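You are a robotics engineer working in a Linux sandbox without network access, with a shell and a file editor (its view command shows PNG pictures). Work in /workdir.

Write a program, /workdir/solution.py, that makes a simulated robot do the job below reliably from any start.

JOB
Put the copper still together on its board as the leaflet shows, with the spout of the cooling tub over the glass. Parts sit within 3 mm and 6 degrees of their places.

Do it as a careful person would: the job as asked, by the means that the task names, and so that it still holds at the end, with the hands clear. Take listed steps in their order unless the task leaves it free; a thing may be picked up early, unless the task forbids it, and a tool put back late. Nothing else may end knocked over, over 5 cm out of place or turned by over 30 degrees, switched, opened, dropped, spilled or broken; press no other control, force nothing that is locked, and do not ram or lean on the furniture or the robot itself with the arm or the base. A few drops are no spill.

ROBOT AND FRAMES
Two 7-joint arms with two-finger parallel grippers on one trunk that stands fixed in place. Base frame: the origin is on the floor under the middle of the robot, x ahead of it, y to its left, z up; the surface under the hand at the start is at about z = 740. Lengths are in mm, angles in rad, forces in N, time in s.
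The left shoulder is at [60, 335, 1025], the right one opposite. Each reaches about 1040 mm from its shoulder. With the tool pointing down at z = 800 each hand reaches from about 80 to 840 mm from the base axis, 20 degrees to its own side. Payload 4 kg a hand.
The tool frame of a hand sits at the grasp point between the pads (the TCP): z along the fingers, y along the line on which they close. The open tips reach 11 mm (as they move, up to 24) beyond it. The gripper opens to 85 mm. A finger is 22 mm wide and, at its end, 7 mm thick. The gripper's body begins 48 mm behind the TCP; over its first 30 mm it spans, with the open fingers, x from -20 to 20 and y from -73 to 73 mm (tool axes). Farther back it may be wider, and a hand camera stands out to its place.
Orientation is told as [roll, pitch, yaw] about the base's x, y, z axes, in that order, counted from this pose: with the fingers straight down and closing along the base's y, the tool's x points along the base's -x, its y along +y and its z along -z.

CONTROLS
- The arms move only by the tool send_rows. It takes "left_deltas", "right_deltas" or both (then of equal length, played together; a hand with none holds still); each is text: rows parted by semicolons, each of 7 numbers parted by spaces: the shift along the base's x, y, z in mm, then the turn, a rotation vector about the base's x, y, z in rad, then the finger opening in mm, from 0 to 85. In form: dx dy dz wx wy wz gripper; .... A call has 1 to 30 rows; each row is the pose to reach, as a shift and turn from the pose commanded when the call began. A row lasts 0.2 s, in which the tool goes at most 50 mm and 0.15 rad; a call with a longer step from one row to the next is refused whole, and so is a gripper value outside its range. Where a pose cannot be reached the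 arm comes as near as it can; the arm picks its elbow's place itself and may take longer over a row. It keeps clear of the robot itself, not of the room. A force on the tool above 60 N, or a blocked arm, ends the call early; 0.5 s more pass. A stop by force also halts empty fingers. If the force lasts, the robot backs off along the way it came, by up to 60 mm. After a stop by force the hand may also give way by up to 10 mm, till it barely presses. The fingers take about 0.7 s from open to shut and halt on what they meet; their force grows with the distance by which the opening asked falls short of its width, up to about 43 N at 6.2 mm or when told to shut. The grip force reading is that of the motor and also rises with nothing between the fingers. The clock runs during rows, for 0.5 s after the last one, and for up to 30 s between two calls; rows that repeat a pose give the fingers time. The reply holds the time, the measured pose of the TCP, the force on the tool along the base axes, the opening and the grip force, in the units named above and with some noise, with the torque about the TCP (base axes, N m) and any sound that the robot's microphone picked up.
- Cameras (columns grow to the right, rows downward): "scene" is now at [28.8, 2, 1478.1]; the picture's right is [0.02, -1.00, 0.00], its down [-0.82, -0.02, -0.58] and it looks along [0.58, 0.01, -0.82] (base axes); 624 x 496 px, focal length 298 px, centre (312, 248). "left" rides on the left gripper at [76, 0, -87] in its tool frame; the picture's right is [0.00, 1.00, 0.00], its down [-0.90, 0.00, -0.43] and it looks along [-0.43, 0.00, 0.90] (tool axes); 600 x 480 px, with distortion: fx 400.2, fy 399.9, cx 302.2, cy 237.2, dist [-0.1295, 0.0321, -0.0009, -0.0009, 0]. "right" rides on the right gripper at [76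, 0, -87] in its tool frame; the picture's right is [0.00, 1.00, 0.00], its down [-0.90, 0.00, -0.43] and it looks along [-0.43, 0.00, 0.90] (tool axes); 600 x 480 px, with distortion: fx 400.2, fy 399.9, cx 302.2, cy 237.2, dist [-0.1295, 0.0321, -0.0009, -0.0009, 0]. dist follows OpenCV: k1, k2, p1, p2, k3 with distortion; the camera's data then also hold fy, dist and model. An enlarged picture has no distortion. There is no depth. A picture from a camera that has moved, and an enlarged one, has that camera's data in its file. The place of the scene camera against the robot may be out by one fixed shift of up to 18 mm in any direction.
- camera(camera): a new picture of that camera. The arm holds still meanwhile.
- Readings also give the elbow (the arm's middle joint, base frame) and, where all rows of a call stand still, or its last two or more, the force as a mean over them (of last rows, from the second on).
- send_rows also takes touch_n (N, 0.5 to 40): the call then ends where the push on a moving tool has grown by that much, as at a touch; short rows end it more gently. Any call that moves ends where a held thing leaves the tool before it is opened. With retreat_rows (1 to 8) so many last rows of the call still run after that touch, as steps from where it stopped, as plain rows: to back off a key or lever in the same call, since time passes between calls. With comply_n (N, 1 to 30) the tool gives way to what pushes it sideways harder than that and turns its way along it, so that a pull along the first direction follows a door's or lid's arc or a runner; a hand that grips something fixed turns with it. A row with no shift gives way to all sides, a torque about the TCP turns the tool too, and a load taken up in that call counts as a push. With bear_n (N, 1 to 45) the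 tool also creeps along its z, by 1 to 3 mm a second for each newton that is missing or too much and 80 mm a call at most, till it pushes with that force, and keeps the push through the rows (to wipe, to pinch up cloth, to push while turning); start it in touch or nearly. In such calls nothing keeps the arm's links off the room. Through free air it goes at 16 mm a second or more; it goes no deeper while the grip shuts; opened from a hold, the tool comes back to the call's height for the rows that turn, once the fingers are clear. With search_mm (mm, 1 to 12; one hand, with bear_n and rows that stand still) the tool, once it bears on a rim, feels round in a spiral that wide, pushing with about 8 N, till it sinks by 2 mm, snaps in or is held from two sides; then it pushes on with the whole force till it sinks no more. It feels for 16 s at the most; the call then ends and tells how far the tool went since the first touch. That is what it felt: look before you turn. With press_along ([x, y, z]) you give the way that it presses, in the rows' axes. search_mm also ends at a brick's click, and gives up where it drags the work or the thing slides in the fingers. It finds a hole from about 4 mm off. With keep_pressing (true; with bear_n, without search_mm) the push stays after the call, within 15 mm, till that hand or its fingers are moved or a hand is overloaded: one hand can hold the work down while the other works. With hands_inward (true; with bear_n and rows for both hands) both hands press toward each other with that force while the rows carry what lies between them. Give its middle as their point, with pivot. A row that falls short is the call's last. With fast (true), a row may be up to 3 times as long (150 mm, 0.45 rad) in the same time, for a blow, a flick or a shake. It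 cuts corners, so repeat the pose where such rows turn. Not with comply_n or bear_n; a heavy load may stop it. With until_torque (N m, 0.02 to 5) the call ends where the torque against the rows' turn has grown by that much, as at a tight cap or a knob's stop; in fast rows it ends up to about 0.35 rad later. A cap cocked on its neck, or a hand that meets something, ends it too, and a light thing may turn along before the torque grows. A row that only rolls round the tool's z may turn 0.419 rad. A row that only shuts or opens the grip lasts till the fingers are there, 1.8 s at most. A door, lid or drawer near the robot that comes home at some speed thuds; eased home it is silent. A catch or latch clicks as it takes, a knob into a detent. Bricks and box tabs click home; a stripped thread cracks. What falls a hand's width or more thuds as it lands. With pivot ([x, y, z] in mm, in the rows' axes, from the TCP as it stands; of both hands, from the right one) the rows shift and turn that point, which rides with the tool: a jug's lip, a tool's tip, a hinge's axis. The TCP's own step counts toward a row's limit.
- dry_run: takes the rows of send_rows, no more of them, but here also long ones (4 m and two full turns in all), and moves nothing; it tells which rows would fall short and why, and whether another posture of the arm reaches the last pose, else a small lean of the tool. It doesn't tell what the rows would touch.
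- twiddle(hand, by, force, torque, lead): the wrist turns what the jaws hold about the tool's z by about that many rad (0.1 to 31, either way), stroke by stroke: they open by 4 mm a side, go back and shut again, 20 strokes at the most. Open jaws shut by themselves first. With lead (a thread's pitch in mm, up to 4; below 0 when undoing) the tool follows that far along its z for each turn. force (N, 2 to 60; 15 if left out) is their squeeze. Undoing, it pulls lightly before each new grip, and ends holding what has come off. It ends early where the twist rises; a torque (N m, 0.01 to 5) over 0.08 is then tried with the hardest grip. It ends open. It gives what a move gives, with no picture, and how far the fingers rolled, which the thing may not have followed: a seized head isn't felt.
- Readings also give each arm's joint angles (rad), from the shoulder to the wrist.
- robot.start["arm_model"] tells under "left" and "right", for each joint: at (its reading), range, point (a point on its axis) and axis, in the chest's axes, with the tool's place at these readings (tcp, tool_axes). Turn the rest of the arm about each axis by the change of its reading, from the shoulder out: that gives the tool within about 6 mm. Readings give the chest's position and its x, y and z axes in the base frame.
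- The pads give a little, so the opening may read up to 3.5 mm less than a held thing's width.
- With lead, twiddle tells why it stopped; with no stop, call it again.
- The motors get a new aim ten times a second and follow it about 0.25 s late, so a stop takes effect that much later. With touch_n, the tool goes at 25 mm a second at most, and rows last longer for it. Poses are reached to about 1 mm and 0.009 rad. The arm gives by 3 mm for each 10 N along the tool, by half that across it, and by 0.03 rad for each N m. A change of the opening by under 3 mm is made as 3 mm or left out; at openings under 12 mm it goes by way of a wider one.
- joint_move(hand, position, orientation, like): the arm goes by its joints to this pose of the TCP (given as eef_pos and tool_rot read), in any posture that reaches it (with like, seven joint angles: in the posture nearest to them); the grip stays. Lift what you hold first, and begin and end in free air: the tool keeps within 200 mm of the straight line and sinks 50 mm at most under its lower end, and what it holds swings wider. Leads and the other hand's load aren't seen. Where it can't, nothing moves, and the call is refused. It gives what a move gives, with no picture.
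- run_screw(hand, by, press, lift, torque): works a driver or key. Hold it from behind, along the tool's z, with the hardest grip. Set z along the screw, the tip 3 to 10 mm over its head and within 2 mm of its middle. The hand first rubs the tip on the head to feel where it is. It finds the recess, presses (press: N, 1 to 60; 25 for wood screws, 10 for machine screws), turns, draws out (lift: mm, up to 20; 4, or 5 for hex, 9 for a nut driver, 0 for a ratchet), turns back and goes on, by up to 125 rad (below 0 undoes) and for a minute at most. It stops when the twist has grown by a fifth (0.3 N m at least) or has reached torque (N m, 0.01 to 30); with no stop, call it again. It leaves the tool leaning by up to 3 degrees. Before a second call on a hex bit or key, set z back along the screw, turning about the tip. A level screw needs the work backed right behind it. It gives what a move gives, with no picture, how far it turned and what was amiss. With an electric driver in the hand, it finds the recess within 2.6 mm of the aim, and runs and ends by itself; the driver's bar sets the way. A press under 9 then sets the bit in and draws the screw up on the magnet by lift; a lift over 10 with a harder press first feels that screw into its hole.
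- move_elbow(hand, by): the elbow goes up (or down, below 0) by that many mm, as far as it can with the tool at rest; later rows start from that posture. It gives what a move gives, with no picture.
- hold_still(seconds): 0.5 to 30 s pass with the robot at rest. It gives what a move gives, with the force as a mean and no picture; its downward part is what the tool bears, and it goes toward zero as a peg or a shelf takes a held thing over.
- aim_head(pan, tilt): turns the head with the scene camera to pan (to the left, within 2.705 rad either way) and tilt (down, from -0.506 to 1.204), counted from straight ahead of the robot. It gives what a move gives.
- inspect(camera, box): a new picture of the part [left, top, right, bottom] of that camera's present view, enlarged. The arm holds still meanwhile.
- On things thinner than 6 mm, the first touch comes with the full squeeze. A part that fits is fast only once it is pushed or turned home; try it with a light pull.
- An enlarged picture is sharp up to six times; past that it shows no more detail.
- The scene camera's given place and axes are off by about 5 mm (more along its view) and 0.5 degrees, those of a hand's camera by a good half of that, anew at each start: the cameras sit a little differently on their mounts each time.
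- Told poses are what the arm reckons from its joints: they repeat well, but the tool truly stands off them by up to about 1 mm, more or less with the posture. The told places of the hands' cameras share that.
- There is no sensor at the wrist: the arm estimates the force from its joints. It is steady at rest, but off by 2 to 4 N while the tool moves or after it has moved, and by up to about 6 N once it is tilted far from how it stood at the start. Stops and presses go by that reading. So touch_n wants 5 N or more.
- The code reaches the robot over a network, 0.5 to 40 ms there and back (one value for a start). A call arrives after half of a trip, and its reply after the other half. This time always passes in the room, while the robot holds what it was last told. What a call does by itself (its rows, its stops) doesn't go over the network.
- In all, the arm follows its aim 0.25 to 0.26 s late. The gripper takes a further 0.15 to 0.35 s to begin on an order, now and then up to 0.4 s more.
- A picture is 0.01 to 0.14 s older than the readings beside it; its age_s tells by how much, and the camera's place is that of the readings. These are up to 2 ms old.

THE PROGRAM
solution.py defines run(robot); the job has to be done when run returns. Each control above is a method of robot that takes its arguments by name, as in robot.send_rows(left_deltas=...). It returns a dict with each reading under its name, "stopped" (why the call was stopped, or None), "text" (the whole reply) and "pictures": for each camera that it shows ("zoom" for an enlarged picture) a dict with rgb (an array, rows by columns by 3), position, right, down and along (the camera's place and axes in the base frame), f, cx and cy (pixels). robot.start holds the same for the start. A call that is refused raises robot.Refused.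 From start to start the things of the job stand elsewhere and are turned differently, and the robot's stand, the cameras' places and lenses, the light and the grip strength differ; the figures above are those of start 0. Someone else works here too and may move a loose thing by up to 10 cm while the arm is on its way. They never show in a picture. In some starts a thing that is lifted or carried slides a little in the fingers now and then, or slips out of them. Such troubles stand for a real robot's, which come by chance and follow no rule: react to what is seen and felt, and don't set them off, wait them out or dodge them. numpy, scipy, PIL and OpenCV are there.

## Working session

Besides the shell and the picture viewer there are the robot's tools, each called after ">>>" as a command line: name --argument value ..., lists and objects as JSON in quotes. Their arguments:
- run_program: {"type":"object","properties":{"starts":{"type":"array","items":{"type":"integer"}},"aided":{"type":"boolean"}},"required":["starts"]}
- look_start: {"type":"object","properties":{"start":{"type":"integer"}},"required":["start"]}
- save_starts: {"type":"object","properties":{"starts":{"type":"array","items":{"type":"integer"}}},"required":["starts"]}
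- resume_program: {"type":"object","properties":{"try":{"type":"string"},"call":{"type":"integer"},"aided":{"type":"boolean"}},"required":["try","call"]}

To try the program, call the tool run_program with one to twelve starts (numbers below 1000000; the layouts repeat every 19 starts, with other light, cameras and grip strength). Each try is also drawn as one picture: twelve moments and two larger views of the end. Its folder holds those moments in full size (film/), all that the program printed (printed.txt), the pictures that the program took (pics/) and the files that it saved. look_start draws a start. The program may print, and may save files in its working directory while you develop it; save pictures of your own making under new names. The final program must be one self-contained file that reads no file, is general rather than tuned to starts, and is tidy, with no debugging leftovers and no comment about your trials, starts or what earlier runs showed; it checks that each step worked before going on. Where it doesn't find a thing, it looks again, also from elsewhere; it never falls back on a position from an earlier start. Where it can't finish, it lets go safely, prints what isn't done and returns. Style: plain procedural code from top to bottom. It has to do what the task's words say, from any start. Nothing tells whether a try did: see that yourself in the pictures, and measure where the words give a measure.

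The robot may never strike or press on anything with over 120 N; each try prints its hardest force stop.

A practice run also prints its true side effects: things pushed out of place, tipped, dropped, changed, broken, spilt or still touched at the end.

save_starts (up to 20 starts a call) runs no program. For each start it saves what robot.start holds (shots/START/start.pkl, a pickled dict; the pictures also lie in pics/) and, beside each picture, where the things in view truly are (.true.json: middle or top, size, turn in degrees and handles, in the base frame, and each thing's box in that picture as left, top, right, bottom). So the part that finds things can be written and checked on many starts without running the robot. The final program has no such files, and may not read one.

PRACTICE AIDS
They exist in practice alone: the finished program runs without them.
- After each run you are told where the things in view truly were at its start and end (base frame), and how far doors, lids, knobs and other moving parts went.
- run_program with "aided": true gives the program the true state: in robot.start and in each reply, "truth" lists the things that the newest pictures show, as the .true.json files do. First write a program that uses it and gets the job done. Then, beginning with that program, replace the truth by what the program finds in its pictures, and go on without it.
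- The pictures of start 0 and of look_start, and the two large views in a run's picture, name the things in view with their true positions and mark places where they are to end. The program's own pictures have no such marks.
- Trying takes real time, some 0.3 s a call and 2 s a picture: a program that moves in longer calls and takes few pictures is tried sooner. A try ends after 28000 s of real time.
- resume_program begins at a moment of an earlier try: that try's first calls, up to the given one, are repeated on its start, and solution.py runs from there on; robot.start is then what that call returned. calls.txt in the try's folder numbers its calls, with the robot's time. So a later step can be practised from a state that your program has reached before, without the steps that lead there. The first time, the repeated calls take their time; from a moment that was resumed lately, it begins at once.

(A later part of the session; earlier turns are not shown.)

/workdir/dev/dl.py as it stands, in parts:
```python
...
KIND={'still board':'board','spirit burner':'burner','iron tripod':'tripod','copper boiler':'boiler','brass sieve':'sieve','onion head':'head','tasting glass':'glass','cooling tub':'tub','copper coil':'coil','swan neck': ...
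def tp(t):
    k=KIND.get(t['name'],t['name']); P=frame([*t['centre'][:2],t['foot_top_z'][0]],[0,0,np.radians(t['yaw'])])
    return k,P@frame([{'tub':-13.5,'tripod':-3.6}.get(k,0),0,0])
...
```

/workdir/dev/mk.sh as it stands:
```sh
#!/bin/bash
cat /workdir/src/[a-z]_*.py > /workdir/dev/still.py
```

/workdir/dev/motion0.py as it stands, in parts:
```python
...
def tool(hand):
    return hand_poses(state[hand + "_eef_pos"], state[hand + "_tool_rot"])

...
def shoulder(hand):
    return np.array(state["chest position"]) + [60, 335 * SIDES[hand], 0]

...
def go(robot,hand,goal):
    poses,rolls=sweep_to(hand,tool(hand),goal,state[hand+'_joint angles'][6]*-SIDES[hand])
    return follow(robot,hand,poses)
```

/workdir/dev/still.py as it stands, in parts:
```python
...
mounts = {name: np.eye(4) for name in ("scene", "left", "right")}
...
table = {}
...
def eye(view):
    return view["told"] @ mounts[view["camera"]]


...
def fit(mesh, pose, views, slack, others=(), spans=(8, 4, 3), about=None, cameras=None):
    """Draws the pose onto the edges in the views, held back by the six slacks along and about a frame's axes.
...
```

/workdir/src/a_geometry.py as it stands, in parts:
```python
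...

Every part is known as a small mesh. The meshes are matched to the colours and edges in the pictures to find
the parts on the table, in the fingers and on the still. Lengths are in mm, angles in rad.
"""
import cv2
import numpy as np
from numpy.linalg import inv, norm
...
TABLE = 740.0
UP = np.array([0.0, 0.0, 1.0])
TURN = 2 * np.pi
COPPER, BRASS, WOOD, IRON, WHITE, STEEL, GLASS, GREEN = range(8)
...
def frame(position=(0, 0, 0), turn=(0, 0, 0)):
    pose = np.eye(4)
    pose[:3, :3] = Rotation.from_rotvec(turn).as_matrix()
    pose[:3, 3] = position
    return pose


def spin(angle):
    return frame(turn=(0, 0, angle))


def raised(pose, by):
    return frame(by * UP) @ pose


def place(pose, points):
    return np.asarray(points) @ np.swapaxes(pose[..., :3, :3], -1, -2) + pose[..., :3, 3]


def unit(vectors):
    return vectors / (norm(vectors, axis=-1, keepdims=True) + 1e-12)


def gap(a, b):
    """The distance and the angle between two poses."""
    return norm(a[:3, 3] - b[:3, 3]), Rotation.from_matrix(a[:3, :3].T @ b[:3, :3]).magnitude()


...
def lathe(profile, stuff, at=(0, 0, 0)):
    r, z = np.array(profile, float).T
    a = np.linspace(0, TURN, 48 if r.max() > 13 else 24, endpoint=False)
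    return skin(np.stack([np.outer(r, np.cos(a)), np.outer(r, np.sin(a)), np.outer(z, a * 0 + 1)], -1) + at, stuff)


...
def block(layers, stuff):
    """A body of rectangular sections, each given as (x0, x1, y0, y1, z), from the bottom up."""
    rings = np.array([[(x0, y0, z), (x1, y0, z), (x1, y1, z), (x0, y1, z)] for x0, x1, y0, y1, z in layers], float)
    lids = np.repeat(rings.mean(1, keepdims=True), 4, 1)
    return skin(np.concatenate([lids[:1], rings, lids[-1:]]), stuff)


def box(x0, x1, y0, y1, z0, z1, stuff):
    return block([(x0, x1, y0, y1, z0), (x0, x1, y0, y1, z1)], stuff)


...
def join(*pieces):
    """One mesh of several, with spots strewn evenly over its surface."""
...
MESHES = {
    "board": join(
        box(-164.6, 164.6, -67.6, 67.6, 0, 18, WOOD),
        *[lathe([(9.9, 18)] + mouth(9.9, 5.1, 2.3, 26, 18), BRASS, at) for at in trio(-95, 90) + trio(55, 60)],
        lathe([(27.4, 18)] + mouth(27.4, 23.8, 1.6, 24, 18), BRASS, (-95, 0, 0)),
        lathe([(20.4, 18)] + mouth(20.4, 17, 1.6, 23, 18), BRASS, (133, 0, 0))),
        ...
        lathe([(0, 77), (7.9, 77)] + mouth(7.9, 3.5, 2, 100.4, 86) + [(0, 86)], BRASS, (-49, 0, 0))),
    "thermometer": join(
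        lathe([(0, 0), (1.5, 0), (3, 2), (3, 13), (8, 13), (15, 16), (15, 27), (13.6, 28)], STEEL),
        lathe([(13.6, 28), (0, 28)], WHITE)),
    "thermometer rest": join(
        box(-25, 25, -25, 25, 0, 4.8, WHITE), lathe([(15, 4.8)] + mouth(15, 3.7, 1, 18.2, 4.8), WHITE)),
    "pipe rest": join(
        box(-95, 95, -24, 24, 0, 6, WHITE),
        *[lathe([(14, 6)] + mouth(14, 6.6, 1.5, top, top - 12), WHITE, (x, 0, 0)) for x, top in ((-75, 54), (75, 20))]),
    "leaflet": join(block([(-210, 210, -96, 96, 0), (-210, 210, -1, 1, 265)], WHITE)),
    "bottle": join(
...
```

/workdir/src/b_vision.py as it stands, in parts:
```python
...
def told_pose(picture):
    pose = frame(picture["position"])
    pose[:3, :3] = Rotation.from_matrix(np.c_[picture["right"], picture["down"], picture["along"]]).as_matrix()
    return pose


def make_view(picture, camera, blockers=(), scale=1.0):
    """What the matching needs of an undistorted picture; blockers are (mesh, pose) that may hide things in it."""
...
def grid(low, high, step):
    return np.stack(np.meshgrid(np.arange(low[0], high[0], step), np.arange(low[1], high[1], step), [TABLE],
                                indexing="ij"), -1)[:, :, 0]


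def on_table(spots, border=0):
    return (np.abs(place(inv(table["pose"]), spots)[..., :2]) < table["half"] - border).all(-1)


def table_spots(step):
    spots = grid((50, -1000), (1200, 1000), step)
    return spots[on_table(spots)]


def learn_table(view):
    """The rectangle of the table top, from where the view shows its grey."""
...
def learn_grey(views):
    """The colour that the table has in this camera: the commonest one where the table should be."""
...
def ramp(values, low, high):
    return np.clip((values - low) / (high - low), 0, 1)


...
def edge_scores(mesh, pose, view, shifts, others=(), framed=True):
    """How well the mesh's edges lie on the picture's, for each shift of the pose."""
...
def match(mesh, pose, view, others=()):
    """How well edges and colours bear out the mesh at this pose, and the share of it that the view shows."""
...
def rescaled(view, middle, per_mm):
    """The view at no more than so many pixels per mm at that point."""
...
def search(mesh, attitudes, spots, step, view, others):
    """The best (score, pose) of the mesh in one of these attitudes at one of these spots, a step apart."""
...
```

```bash
cd /workdir; python3 - <<'E'
s=open('src/a_geometry.py').read()
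s=s.replace('''"leaflet": join(block([(-210, 210, -96, 96, 0), (-210, 210, -1, 1, 265)], WHITE)),''','''"leaflet": join(block([(-210, 210, -96, -94, 0), (-210, 210, 55, 57, 265)], WHITE),
                    box(-210, 210, -93, 96, 0, 1.5, WHITE)),''')
s=s.replace('''import cv2
''','''from functools import lru_cache

import cv2
''')
s+='''

def tip(width):
    """How far the fingertips reach beyond the TCP at this opening."""
    return np.sqrt(57.15 ** 2 - (width / 2 - 5.5) ** 2) - 32.6


@lru_cache(None)
def fingers(closed, opened):
    """The room that the fingers and the palm take up between two openings, in the tool's frame."""
    a, b, end, far = closed / 2, opened / 2, tip(closed), tip(opened)
    layers = [(20, 8, 68, far - 105), (20, 8, max(b + 31, 64), far - 85), (20, max(a - 2, 0), b + 31, end - 47),
              (20, a, b + 20, end - 38), (11.5, a, b + 14, end - 37), (11.5, a, b + 7.5, end)]
    return join(block([(-x, x, near, out, z) for x, near, out, z in layers], IRON),
                block([(-x, x, -out, -near, z) for x, near, out, z in layers], IRON),
                box(-21, 21, -43, 43, -80, -46, IRON))


HAND = join(lathe([(0, -350), (47, -350), (47, -125), (40, -120), (39, -78), (0, -78)], IRON),
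            box(35, 98, -17, 17, -116, -78, IRON), box(-56, -30, -16, 16, -120, -78, IRON),
            box(35, 82, -51, 51, -176, -127, IRON))
'''
open('src/a_geometry.py','w').write(s)
E
cat > src/c_motion.py <<'E'


# ---------------------------------------------------------------- the arms and the room they have

SIDES = {"left": 1, "right": -1}
DOWN = np.diag([-1.0, 1.0, -1.0])
UPPER_ARM, FOREARM, WRIST = 420.8, 314.3, 309.5
MAP_CORNER, MAP_SIZE, MAP_CELL = np.array([-200.0, -1200.0]), (800, 1200), 2.0

readings = {}
openings = {hand: 85.0 for hand in SIDES}
things = {}
held = {}


class Trouble(Exception):
    """A step did not go as planned and has to be taken up anew."""


def mesh_of(name):
    return MESHES[name.rstrip(" 12")]


def bodies(*without):
    return [(mesh_of(name), pose) for name, pose in things.items() if name not in without]


def hand_poses(positions, angles):
    positions, angles = np.broadcast_arrays(np.asarray(positions, float), np.asarray(angles, float))
    poses = np.tile(np.eye(4), positions.shape[:-1] + (1, 1))
    poses[..., :3, :3] = Rotation.from_euler("xyz", angles.reshape(-1, 3)).as_matrix().reshape(angles.shape + (3,)) @ DOWN
    poses[..., :3, 3] = positions
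    return poses


def tool(hand):
    return hand_poses(readings[hand + "_eef_pos"], readings[hand + "_tool_rot"])


def shoulder(hand):
    return np.add(readings["chest position"], (60, 335 * SIDES[hand], 0))


def posture(hand, poses):
    """Elbow, wrist, their span from the shoulder, and the wrist's bend and roll, with the elbow up."""
    camera, ahead = poses[..., :3, 0], poses[..., :3, 2]
    wrist = poses[..., :3, 3] - WRIST * ahead
    span = norm(wrist - shoulder(hand), axis=-1, keepdims=True)
    way = (wrist - shoulder(hand)) / span
    along = np.clip((UPPER_ARM ** 2 - FOREARM ** 2 + span ** 2) / (2 * span), 0, UPPER_ARM)
    elbow = shoulder(hand) + along * way + np.sqrt(UPPER_ARM ** 2 - along ** 2) * unit(UP - way * way[..., 2:])
    back = unit(elbow - wrist)
    bend = np.arccos(np.clip(-np.sum(back * ahead, -1), -1, 1))
    roll = np.arctan2(np.sum(np.cross(back, camera) * ahead, -1), -np.sum(back * camera, -1))
    return elbow, wrist, span[..., 0], bend, roll


def strain(hand, poses):
    """A cost that grows toward the limits of the arm and is infinite beyond them."""
    _, _, span, bend, roll = posture(hand, poses)
    cost = (3 * ramp(span, 670, 725) ** 2 + 3 * ramp(span, 330, 255) ** 2 + 3 * ramp(bend, 1.7, 2.0) ** 2
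            + 3 * ramp(bend, 0.6, 0.25) ** 2 + 3 * ramp(np.abs(roll), 1.6, 2.8) ** 2)
    return np.where((span > 255) & (span < 725) & (bend > 0.25) & (bend < 2.0) & (np.abs(roll) < 2.8), cost, np.inf)


def map_cells(points):
    cells = ((points[..., :2] - MAP_CORNER) / MAP_CELL).astype(np.int32)
    return np.clip(cells[..., 0], 0, MAP_SIZE[0] - 1) * MAP_SIZE[1] + np.clip(cells[..., 1], 0, MAP_SIZE[1] - 1)


def height_maps(margins, *without):
    """The height of whatever stands at each spot or within each margin of it; beyond the table all is shunned."""
    spots = grid(MAP_CORNER, MAP_CORNER + MAP_CELL * np.array(MAP_SIZE), 10 * MAP_CELL)
    beside = ~on_table(spots, -90) & (spots[..., 0] > 150)
    heights = np.where(beside, np.where(spots[..., 0] > table["pose"][0, 3] + 250, 1500, TABLE + 200), TABLE)
    heights = np.kron(np.float32(heights), np.ones((10, 10), np.float32))
    for mesh, pose in bodies(*without):
        points = place(pose, np.vstack([mesh["spots"], mesh["points"]]))
        np.maximum.at(heights.reshape(-1), map_cells(points), np.float32(points[:, 2]))
    return [cv2.dilate(heights, cv2.getStructuringElement(cv2.MORPH_ELLIPSE, (2 * int(margin / MAP_CELL) + 1,) * 2))
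            for margin in margins]


def hand_points(closed, opened, load=None):
    """Points on the hand, and on a (mesh, pose in the hand) that it carries, in the tool's frame."""
    grip = fingers(round(closed), round(opened))
    points = [grip["points"], grip["spots"][:700], HAND["points"], HAND["spots"][:400]]
    if load is not None:
        points.append(place(load[1], np.vstack([load[0]["spots"][:500], load[0]["points"][::5]])))
    return np.vstack(points)


def rises(hand, poses, points, maps):
    """For each height map, by how much each pose would have to rise for the hand and the arm to be clear."""
    elbow, wrist = posture(hand, poses)[:2]
    share = np.linspace(0, 1, 14)[:, None]
    links = np.concatenate([wrist[:, None] + share * (elbow - wrist)[:, None],
                            elbow[:, None] + share * (shoulder(hand) - elbow[:, None])], 1)
    side = unit(np.cross(UP, wrist - shoulder(hand)))[:, None]
    links = np.concatenate([links + side * y - UP * z for y, z in ((-70, 20), (-35, 55), (0, 60), (35, 55), (70, 20))], 1)
    every = np.concatenate([points @ np.swapaxes(poses[:, :3, :3], 1, 2) + poses[:, None, :3, 3], links], 1)
    cells = map_cells(every)
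    return np.array([(heights.take(cells) - every[..., 2]).max(1) for heights in maps])


def routes(hand, goal):
    """Ways from the hand's pose to the goal that clear all known things, the lowest first."""
    start = tool(hand)
    load = (mesh_of(held[hand][0]), held[hand][1]) if hand in held else None
    points = hand_points(openings[hand], openings[hand], load)
    maps = height_maps((4, 12, 24))
    share = np.linspace(0, 1, 81)[:, None]
    a, b = (Rotation.from_matrix(pose[:3, :3] @ DOWN).as_euler("xyz") for pose in (start, goal))
    line = start[:3, 3] + share * (goal[:3, 3] - start[:3, 3])
    now = -SIDES[hand] * readings[hand + "_joint angles"][6]
    options = []
    for turns in (0, -1, 1):
        plain = hand_poses(line, a + share * (b - a + (0, 0, turns * TURN)))
        for bulge in (0, -70, -140, -220, 70, 140):
            poses = plain.copy()
            out = (posture(hand, poses)[1] - shoulder(hand))[:, :2]
            far = norm(out, axis=1, keepdims=True)
            ends = far[0] + share * (far[-1] - far[0])
            wanted = np.clip(far + bulge * np.sin(np.pi * share), np.minimum(ends, 360), np.maximum(ends, 640))
            poses[:, :2, 3] += out / far * (wanted - far)
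            rolls = np.unwrap(posture(hand, poses)[4])
            rolls += TURN * np.round((now - rolls[0]) / TURN)
            if abs(rolls[-1]) > np.pi:
                continue
            moves = norm(np.diff(place(poses[:, None], [(90, 0, 0), (-90, 0, 0)])[..., 0, :, :2], axis=0), axis=-1)
            gone = np.r_[0, np.cumsum(moves.max(1))]
            free = np.minimum(gone, gone[-1] - gone)
            tight, middling, wide = rises(hand, poses, points, maps) + poses[:, 2, 3]
            need = np.where(free < 15, tight + 2, np.where(free < 50, middling + 10, wide + (20 if load else 35)))
            need[[0, -1]] = start[2, 3], goal[2, 3]
            need = np.minimum(np.maximum.accumulate(need), np.maximum.accumulate(need[::-1])[::-1])
            poses[:, 2, 3] = np.max(need - 1.5 * np.maximum(np.abs(gone - gone[:, None]) - 8, 0), 1)
            span, bend = posture(hand, poses)[2:4]
            if span.max() < 728 and span.min() > 250 and bend.max() < 2.02:
                options.append((poses[:, 2, 3].mean() + 0.15 * abs(bulge) + 200 * ramp(bend.min(), 0.4, 0.1), poses))
    return [poses for _, poses in sorted(options, key=lambda option: option[0])]


def rows_along(start, poses, step):
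    """Poses a row apart that lead from the start through the given ones."""
    poses = np.concatenate([start[None], poses])
    turns = Rotation.from_matrix(poses[:, :3, :3])
    effort = np.maximum(norm(np.diff(poses[:, :3, 3], axis=0), axis=1), (turns[1:] * turns[:-1].inv()).magnitude() * 280)
    effort = np.r_[0, np.cumsum(effort / step + 1e-6)]
    marks = np.linspace(0, effort[-1], int(np.ceil(effort[-1])) + 1)[1:]
    rows = np.tile(np.eye(4), (len(marks), 1, 1))
    rows[:, :3, :3] = Slerp(effort, turns)(marks).as_matrix()
    rows[:, :3, 3] = np.stack([np.interp(marks, effort, poses[:, k, 3]) for k in range(3)], 1)
    return rows


def rows_text(start, rows, opening):
    turns = Rotation.from_matrix(rows[:, :3, :3] @ start[:3, :3].T).as_rotvec()
    numbers = np.c_[rows[:, :3, 3] - start[:3, 3], turns, np.full(len(rows), opening)]
    return ";".join(" ".join("%.4f" % number for number in row) for row in numbers)


def send(robot, hand, rows, **options):
    opening = 0.0 if hand in held else openings[hand]
    readings.update(robot.send_rows(**{hand + "_deltas": rows_text(tool(hand), rows, opening)}, **options))
    return readings["stopped"]


def pause(robot):
    readings.update(robot.hold_still(seconds=0.5))


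def follow(robot, hand, poses, step, **options):
    """Moves through the poses; tells whether the last one was reached."""
    rows = rows_along(tool(hand), np.reshape(poses, (-1, 4, 4)), step)
    for some in np.array_split(rows, np.ceil(len(rows) / 21)):
        if send(robot, hand, some, **options) or np.any(np.greater(gap(tool(hand), some[-1]), (6, 0.06))):
            return False
    return True


def set_fingers(robot, hand, opening):
    openings[hand] = opening
    send(robot, hand, tool(hand)[None])
    pause(robot)


def travel(robot, hand, goal):
    """Takes the hand to the goal: straight up, across over all things, and straight down."""
    if np.all(np.less(gap(tool(hand), goal), (0.5, 0.005))):
        return
    for poses in routes(hand, goal)[:3]:
        rows = rows_along(tool(hand), np.concatenate([poses, goal[None]]), 38)
        rows = rows[np.unique(np.linspace(0, len(rows) - 1, 30).round().astype(int))]
        if "every row is in reach" in robot.dry_run(**{hand + "_deltas": rows_text(tool(hand), rows, 40)})["text"]:
            break
    else:
        raise Trouble("no way for the %s hand" % hand)
    for leg in (poses[0], poses, goal):
        if np.size(leg) > 16 or gap(tool(hand), leg)[0] > 3:
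            if not follow(robot, hand, leg, 26 if hand in held else 38):
                raise Trouble("the %s hand was stopped on its way" % hand)


def rest_pose(hand):
    return hand_poses((230, 700 * SIDES[hand], TABLE + 355), (0, 0, 3.4 * SIDES[hand]))


def park(robot, *hands):
    for hand in hands:
        if gap(tool(hand), rest_pose(hand))[0] > 10:
            travel(robot, hand, rest_pose(hand))


def use(robot, hand):
    park(robot, *[other for other in SIDES if other != hand])
E
cat > src/d_looking.py <<'E'


# ---------------------------------------------------------------- looking

lenses = {}

# What to search for, large things first: name, step in mm, and the turns to try.
SEARCHES = {
    "board": (6, np.arange(0, 360, 5)), "leaflet": (10, np.arange(-135, -44, 3)),
    "bottle 1": (6, [0]), "bottle 2": (6, [0]),
    "pipe rest": (4, np.arange(0, 360, 6)), "thermometer rest": (3, np.arange(0, 90, 15)),
    "tub": (3, [0]), "boiler": (3, [0]), "coil": (3, [0, 90, 180, 270]), "head": (3, [0]),
    "neck": (3, np.arange(0, 360, 4)), "tripod 1": (3, np.arange(0, 120, 10)), "tripod 2": (3, np.arange(0, 120, 10)),
    "burner": (2.5, [0]), "sieve": (2.5, [0]), "thermometer": (2.5, [0]), "glass": (2.5, [0])}
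FIXTURES = ("leaflet", "bottle 1", "bottle 2", "pipe rest", "thermometer rest")


def scene_view(robot):
    """The whole table from the head, put together from enlarged pictures."""
    park(robot, *SIDES)
    whole = robot.camera(camera="scene")["pictures"]["scene"]
    centre, size, f = np.array([whole["cx"], whole["cy"]]), np.array(whole["rgb"].shape[1::-1]), 900.0
    low = np.maximum(centre + whole["f"] * np.array([-1.15, -0.62]), 0)
    high = np.minimum(centre + whole["f"] * np.array([1.15, 0.46]), size)
    zoom = f / whole["f"]
    rgb = np.zeros((*((high - low) * zoom).astype(int)[::-1], 3), np.uint8)
    centre = (centre - low) * zoom
    counts = np.ceil((high - low) * zoom / size - 0.15).astype(int)
    xs, ys = (np.linspace(low[k], high[k], counts[k] + 1) for k in (0, 1))
    tiles = [robot.inspect(camera="scene", box=[int(max(x0 - 2, 0)), int(max(y0 - 2, 0)), int(min(x1 + 3, size[0])),
                                                int(min(y1 + 3, size[1]))])["pictures"]["zoom"]
             for x0, x1 in zip(xs, xs[1:]) for y0, y1 in zip(ys, ys[1:])]
    for tile in [whole] + tiles:
        scale = f / tile["f"]
        shift = centre - 0.5 - scale * (np.array([tile["cx"], tile["cy"]]) - 0.5)
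        cv2.warpAffine(np.ascontiguousarray(tile["rgb"]), np.c_[scale * np.eye(2), shift], rgb.shape[1::-1], rgb,
                       cv2.INTER_CUBIC, cv2.BORDER_TRANSPARENT)
    return make_view(dict(whole, rgb=rgb, f=f, cx=centre[0], cy=centre[1]), "scene")


def hand_view(robot, hand, points=None):
    """A picture from the hand, enlarged to these points if any are given."""
    pause(robot)
    lens = lenses[hand]
    size = np.array(lens["rgb"].shape[1::-1])
    middle, half = size / 2, size / 2
    if points is not None:
        local = place(inv(tool(hand) @ lens["mount"] @ mounts[hand]), points)
        ray = np.clip(local[:, :2] / np.maximum(local[:, 2:], 10), -1, 1)
        square = np.sum(ray ** 2, 1, keepdims=True)
        at = lens["f"] * ray * (1 + lens["dist"][0] * square + lens["dist"][1] * square ** 2) + (lens["cx"], lens["cy"])
        low, high = np.clip([at.min(0), at.max(0)], 0, size)
        half = half * np.clip(np.max((high - low + 50) / size), 0.25, 1)
        middle = np.clip((low + high) / 2, half, size - half)
    picture = robot.inspect(camera=hand, box=np.r_[middle - half, middle + half].round().astype(int).tolist())
    width = round(readings[hand + "_gripper_width"])
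    return make_view(picture["pictures"]["zoom"], hand, [(fingers(max(width - 2, 0), width + 2), tool(hand))])


def viewpoint(hand, target, distance, roll=0.0):
    """The cost and the pose of the easiest look at the target, with the wrist's roll near the given one."""
    yaws, leans = np.meshgrid(np.linspace(0, TURN, 24, endpoint=False), np.linspace(-0.6, 0.6, 7))
    poses = hand_poses((0, 0, 0), np.stack([0 * yaws, leans, yaws], -1).reshape(-1, 3))
    poses[:, :3, 3] = target - place(poses @ lenses[hand]["mount"], distance * unit(np.array([0, -0.12, 1])))
    lift = np.maximum(rises(hand, poses, hand_points(85, 85), height_maps([30]))[0] + 30, 0)
    poses[:, 2, 3] += lift
    cost = strain(hand, poses) + 6 * leans.ravel() ** 2 + lift / 20 + 3 * (posture(hand, poses)[4] - roll) ** 2
    return cost.min(), poses[np.argmin(cost)]


def look_at(robot, target, distance, roll=0.0, hands=tuple(SIDES)):
    """Brings the better placed hand over the target and returns its name."""
    options = [(*viewpoint(hand, target, distance, roll), hand) for hand in hands]
    cost, pose, hand = min(options, key=lambda option: option[0] + norm(tool(option[2])[:2, 3] - target[:2]) / 300)
    if np.isinf(cost):
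        raise Trouble("no hand can look there")
    use(robot, hand)
    travel(robot, hand, pose)
    return hand


def shifts_within(reach, step, axes=np.eye(3)[:2]):
    marks = np.arange(-np.ceil(reach / step), np.ceil(reach / step) + 1) * step
    return np.stack(np.meshgrid(marks, marks), -1).reshape(-1, 2) @ axes


def home_in(mesh, guesses, shifts, view, others, slack, about=None):
    """The pose that suits the view best, starting from the best of the guesses under any of the shifts."""
    middle = place(guesses[0], mesh["middle"])
    coarse = rescaled(view, middle, 1.2)
    scores = np.array([edge_scores(mesh, guess, coarse, shifts, others) for guess in guesses])
    scores *= 1 - 0.1 * norm(shifts, axis=1) / (norm(shifts, axis=1).max() + 1)
    k, j = np.unravel_index(np.argmax(scores), scores.shape)
    pose = frame(shifts[j]) @ guesses[k]
    for scaled, spans in ((coarse, (4, 3)), (rescaled(view, middle, 4.0), (5, 3, 3))):
        pose = fit(mesh, pose, [scaled], slack, others, spans, frame(pose[:3, 3]) if about is None else about)
    return pose


def score_in(view, mesh, pose, others):
    edges, colour, share = match(mesh, pose, rescaled(view, place(pose, mesh["middle"]), 2.5), others)
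    return edges * colour * min(1.0, 4 * share)


def turned(pose, degrees):
    """The pose turned about the vertical through its origin by each of these angles."""
    return [frame(pose[:3, 3]) @ spin(a) @ frame(-pose[:3, 3]) @ pose for a in np.radians(degrees)]


def track(name, view, reach=8, degrees=(0,), others=None):
    """Corrects the pose of a thing that stands about where it is thought to; tells whether it was seen there."""
    mesh, others = mesh_of(name), bodies(name) if others is None else others
    slack = (2, 2, 0, 0, 0, 0 if name in ROUND else 0.03)
    pose = home_in(mesh, turned(things[name], degrees), shifts_within(reach, 1.2), view, others, slack)
    if score_in(view, mesh, pose, others) < 0.33:
        return False
    things[name] = pose
    return True


def seek(name, view, spots=None):
    """Searches the view for a thing that stands upright on the table; tells whether it was found."""
    step, degrees = SEARCHES[name]
    spots = table_spots(step) if spots is None else spots
    score, pose = search(mesh_of(name), [spin(a) for a in np.radians(degrees)], spots, step, view, bodies(name))
    if score < (0.2 if name in FIXTURES[:3] else 0.46 if name in ("burner", "thermometer") else 0.36):
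        return False
    things[name] = pose
    return True


def calibrate(robot, scene):
    """Corrects all three cameras' mounts from pictures of the board taken with the hands turned several ways."""
    board, views = MESHES["board"], []
    for hand, side in SIDES.items():
        for roll in side * np.array([-2.1, -0.7, 0.7, 2.1]):
            middle = place(things["board"], (0, 0, 18))
            try:
                look_at(robot, middle + 40 * unit(shoulder(hand) - middle) * (1, 1, 0), 260, roll, [hand])
            except Trouble:
                continue
            views.append(hand_view(robot, hand))
            if hand not in greys:
                learn_grey(views[-1:])
            if not track("board", views[-1], 36 if len(views) == 1 else 10, (-3, -1.5, 0, 1.5, 3)):
                views.pop()
        if any(view["camera"] == hand for view in views):
            learn_grey([view for view in views if view["camera"] == hand])
    cameras = {hand: (3, 3, 3, 0.006, 0.006, 0.006) for hand in SIDES}
    for per_mm, spans in ((0.4, (6, 4)), (0.8, (5, 3)), (4, (5, 3, 3))):
        scaled = [rescaled(view, things["board"][:3, 3], per_mm) for view in views]
        things["board"] = fit(board, things["board"], scaled, (3, 3, 0, 0, 0, 0.02), bodies("board"), spans,
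                              cameras=cameras)
    before = eye(scene)
    seen = home_in(board, [things["board"]], shifts_within(40, 1.2), scene, [], (3, 3, 0, 0, 0, 0.02))
    mounts["scene"] = inv(scene["told"]) @ things["board"] @ inv(seen) @ before
    fit(board, things["board"], [scene], np.zeros(6), spans=(6, 4, 3), cameras={"scene": (12, 12, 12, 0.008, 0.008, 0.008)})
    for name, pose in things.items():
        if name != "board":
            middle = place(pose, mesh_of(name)["middle"])
            lens, moved = eye(scene)[:3, 3], place(eye(scene) @ inv(before), middle)
            shift = lens + (moved - lens) * (middle[2] - lens[2]) / (moved[2] - lens[2]) - middle
            things[name] = frame(shift) @ pose
    for name in things:
        if name != "board" and name not in FIXTURES[:3]:
            track(name, scene, 5)


def survey(robot):
    for hand in SIDES:
        picture = robot.start["pictures"][hand]
        lenses[hand] = dict(picture, mount=inv(tool(hand)) @ told_pose(picture))
    table.update(pose=frame((600, 0, TABLE)), half=np.array([600, 1200]))
    for hand in SIDES:
        follow(robot, hand, raised(tool(hand), max(rest_pose(hand)[2, 3] - tool(hand)[2, 3], 0)), 38)
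    readings.update(robot.aim_head(pan=0.0, tilt=0.98))
    scene = scene_view(robot)
    learn_grey([scene])
    learn_table(scene)
    for name in SEARCHES:
        seek(name, scene)
    calibrate(robot, scene)
E
cat > src/e_steps.py <<'E'

ROUND = ("burner", "boiler", "sieve", "head", "glass", "thermometer")

def run(robot):
    readings.update(robot.start)
    survey(robot)
E
cat > dev/wrap.py <<'E'
import sys,time,pickle,functools,traceback
import numpy as np
from dl import *
LOG=open('log.txt','w',buffering=1); TRUTH={}; REC=[]; NP=[0]
def log(*a): print(*a,file=LOG)
def r(x,n=1): return np.round(np.asarray(x,float),n).tolist()
class Proxy:
    def __init__(s,robot):
        s.r=robot; s.start=robot.start; s.Refused=robot.Refused; s.n=0; s.see(robot.start); REC.append(('start',{},s.slim(robot.start)))
    def slim(s,o):
        o=dict(o); o['pictures']={k:dict(p,rgb=cv2.imencode('.png',np.asarray(p['rgb']))[1]) for k,p in (o.get('pictures') or {}).items()}; return o
    def see(s,o):
        for t in o.get('truth') or []:
            if t['name']=='iron tripod': continue
            TRUTH[KIND.get(t['name'],t['name'])]=t
        if o.get('truth'): TRUTH['last']=o['truth']
    def __getattr__(s,k):
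        def f(**kw):
            o=getattr(s.r,k)(**kw); s.n+=1; s.see(o); REC.append((k,kw,s.slim(o))); NP[0]=s.n
            if k=='send_rows':
                h='left' if 'left_deltas' in kw else 'right'; rows=kw[h+'_deltas'].split(';')
                log('  #%d %s %d rows %s %s-> %s %s w%.1f F%s %s'%(s.n,h[0],len(rows),r(rows[-1].split()[:3]),{a:b for a,b in kw.items() if 'deltas' not in a} or '',o[h+'_eef_pos'],r(o[h+'_tool_rot'],2),o[h+'_gripper_width'],r(o[h+'_wrist_force'],0),o['stopped'] or ''),*[l for l in o['text'].split('\n') if 'reach' in l or 'sound' in l or 'heard' in l])
            elif k=='dry_run' and 'every row' not in o['text']: log('  #%d dry'%s.n,o['text'][:300])
            return o
        return f
def err(name,P):
    c=[tp(t) for t in TRUTH.get('last',[]) if KIND.get(t['name'],t['name'])==name.rstrip(' 12')]
    if not c: return None
    Q=min((q for _,q in c),key=lambda q:norm(q[:2,3]-P[:2,3])); return r(P[:3,3]-Q[:3,3]),r(np.degrees(np.arctan2(*(Q[:3,:3].T@P[:3,:3])[1::-1,0])),0)
def pz(P): return r(P[:3,3]),r(Rotation.from_matrix(P[:3,:3]).as_euler('xyz',degrees=True))
def hook(name,after):
    f=getattr(S,name)
    @functools.wraps(f)
    def g(*a,**k):
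        out=f(*a,**k); after(out,*a,**k); return out
    setattr(S,name,g)
def main(robot,fn=None):
    t0=time.time(); p=Proxy(robot)
    import hooks; hooks.install(sys.modules[__name__])
    try: (fn or S.run)(p)
    except Exception: log(traceback.format_exc()); print(traceback.format_exc()[-600:])
    finally: pickle.dump(REC,open('rec.pkl','wb')); log('real %.0f s'%(time.time()-t0))
E
cat > dev/hooks.py <<'E'
def install(W):
    S=W.S; log=W.log; r=W.r; last={}
    W.hook('score_in',lambda o,*a,**k:last.update(s=o))
    W.hook('track',lambda o,n,v,*a,**k:log('#%d track'%W.NP[0],n,v['camera'],o,'%.2f'%last['s'],W.pz(S.things[n]),W.err(n,S.things[n])))
    W.hook('search',lambda o,*a,**k:last.update(q=o[0]))
    W.hook('seek',lambda o,n,v,*a,**k:log('#%d seek'%W.NP[0],n,v['camera'],o,'%.2f'%last['q'],W.pz(S.things[n]) if o else ''))
    W.hook('calibrate',lambda o,*a:log('mounts',{k:W.pz(m) for k,m in S.mounts.items()},'board',W.pz(S.things['board'])))
    def pa(o,*a):
        log('  #%d pause'%W.NP[0],*[(S.readings[h+'_eef_pos'],S.readings[h+'_gripper_width'],S.readings[h+'_wrist_force']) for h in S.SIDES if abs(S.readings[h+'_eef_pos'][1])<690])
    W.hook('pause',pa)
E
cat > solution.py <<'E'
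import sys; sys.path.insert(0,'/workdir/dev')
def run(robot):
    import wrap; wrap.main(robot)
E
dev/mk.sh; cd dev; python3 -c "import still"
```

```text
(no output)
```

>>> run_program --starts '[38]' --aided true

```text
start 38: the program ran to its end; ended at 4 s after 6 calls; force stops 0; side effects: none; picture: runs/013_start38/film.png
truly, at the start (base frame, mm): still board middle [496.0, 104.0, 753.0], turned -93.0 degrees; spirit burner middle [401.0, 508.0, 758.0], turned 161.0 degrees; iron tripod middle [492.0, 380.0, 767.0], turned -53.0 degrees; iron tripod middle [380.0, -398.0, 767.0], turned 60.0 degrees; copper boiler middle [660.0, 401.0, 783.0], turned -79.0 degrees; brass sieve middle [666.0, 172.0, 759.0], turned -4.0 degrees; onion head middle [686.0, 51.0, 777.0], turned 86.0 degrees; tasting glass middle [473.0, -140.0, 762.0], turned 116.0 degrees; cooling tub middle [733.0, -125.0, 781.0], turned 87.0 degrees; copper coil middle [542.0, -287.0, 792.0], turned -63.0 degrees; swan neck middle [377.0, -2.0, 799.0], turned -89.0 degrees; dial thermometer middle [354.0, 219.0, 754.0], turned 68.0 degrees; pipe rest middle [377.0, -2.0, 768.0], turned -89.0 degrees; thermometer rest middle [380.0, -160.0, 749.0], turned -90.0 degrees; leaflet middle [889.0, 279.0, 873.0], turned -87.0 degrees
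truly, at the end (base frame, mm): still board middle [496.0, 104.0, 753.0], turned -93.0 degrees; spirit burner middle [401.0, 508.0, 758.0], turned 161.0 degrees; iron tripod middle [492.0, 380.0, 767.0], turned -53.0 degrees; iron tripod middle [380.0, -398.0, 767.0], turned 60.0 degrees; copper boiler middle [660.0, 401.0, 783.0], turned -79.0 degrees; brass sieve middle [666.0, 172.0, 759.0], turned -4.0 degrees; onion head middle [686.0, 51.0, 777.0], turned 86.0 degrees; tasting glass middle [473.0, -140.0, 762.0], turned 116.0 degrees; cooling tub middle [733.0, -125.0, 781.0], turned 87.0 degrees; copper coil middle [542.0, -287.0, 792.0], turned -63.0 degrees; swan neck middle [377.0, -2.0, 799.0], turned -89.0 degrees; dial thermometer middle [354.0, 219.0, 754.0], turned 68.0 degrees; pipe rest middle [377.0, -2.0, 768.0], turned -89.0 degrees; thermometer rest middle [380.0, -160.0, 749.0], turned -90.0 degrees
n
    try: (fn or S.run)(p)
         ~~~~~~~~~~~~~^^^
  File "/workdir/dev/still.py", line 956, in run
    survey(robot)
    ~~~~~~^^^^^^^
  File "/workdir/dev/still.py", line 945, in survey
    scene = scene_view(robot)
  File "/workdir/dev/still.py", line 788, in scene_view
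    park(robot, *SIDES)
    ~~~~^^^^^^^^^^^^^^^
  File "/workdir/dev/still.py", line 764, in park
    travel(robot, hand, rest_pose(hand))
    ~~~~~~^^^^^^^^^^^^^^^^^^^^^^^^^^^^^^
  File "/workdir/dev/still.py", line 750, in travel
    raise Trouble("no way for the %s hand" % hand)
still.Trouble: no way for the left hand
```

```bash
cd /workdir; ls; ls src dev; wc -l src/*; cat runs/013_start38/log.txt | cut -c1-900
```

```text
dev
mont.py
pics
runs
shots
solution.py
src
start0
dev:
__pycache__
core.py
dl.py
fitshape.py
hooks.py
mk.sh
motion0.py
rect.py
scenemounts.pkl
shapes.py
short.py
still.py
t1.py
t2.py
t3.py
t4.py
t5.py
wrap.py
xlib.py

src:
a_geometry.py
b_vision.py
c_motion.py
d_looking.py
e_steps.py
  200 src/a_geometry.py
  352 src/b_vision.py
  216 src/c_motion.py
  182 src/d_looking.py
    6 src/e_steps.py
  956 total
  #1 l 3 rows [0.0, 0.0, 104.9] -> [518.4, 161.0, 1095.5] [0.0, -0.0, -0.0] w85.1 F[-0.0, -1.0, 1.0] 
  #2 r 2 rows [0.0, 0.0, 38.1] -> [464.6, -348.5, 1094.8] [0.0, -0.0, -0.0] w85.1 F[-0.0, 0.0, 0.0] 
  #4 dry left hand would fall short: row 25, 26 (row 25: joint 6, 7 at its end (1 is at the shoulder); short by 13.0 mm and 3.089 rad; another posture of the arm reaches the last pose)
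  #5 dry left hand would fall short: row 25, 26 (row 25: joint 6, 7 at its end (1 is at the shoulder); short by 16.0 mm and 3.054 rad; another posture of the arm reaches the last pose)
  #6 dry left hand would fall short: row 25, 26 (row 25: joint 6, 7 at its end (1 is at the shoulder); short by 11.0 mm and 3.124 rad; another posture of the arm reaches the last pose)
Traceback (most recent call last):
  File "/workdir/dev/wrap.py", line 40, in main
    try: (fn or S.run)(p)
         ~~~~~~~~~~~~~^^^
  File "/workdir/dev/still.py", line 956, in run
    survey(robot)
    ~~~~~~^^^^^^^
  File "/workdir/dev/still.py", line 945, in survey
    scene = scene_view(robot)
  File "/workdir/dev/still.py", line 788, in scene_view
    park(robot, *SIDES)
    ~~~~^^^^^^^^^^^^^^^
  File "/workdir/dev/still.py", line 764, in park
    travel(robot, hand, rest_pose(hand))
    ~~~~~~^^^^^^^^^^^^^^^^^^^^^^^^^^^^^^
  File "/workdir/dev/still.py", line 750, in travel
    raise Trouble("no way for the %s hand" % hand)
still.Trouble: no way for the left hand

real 5 s
```

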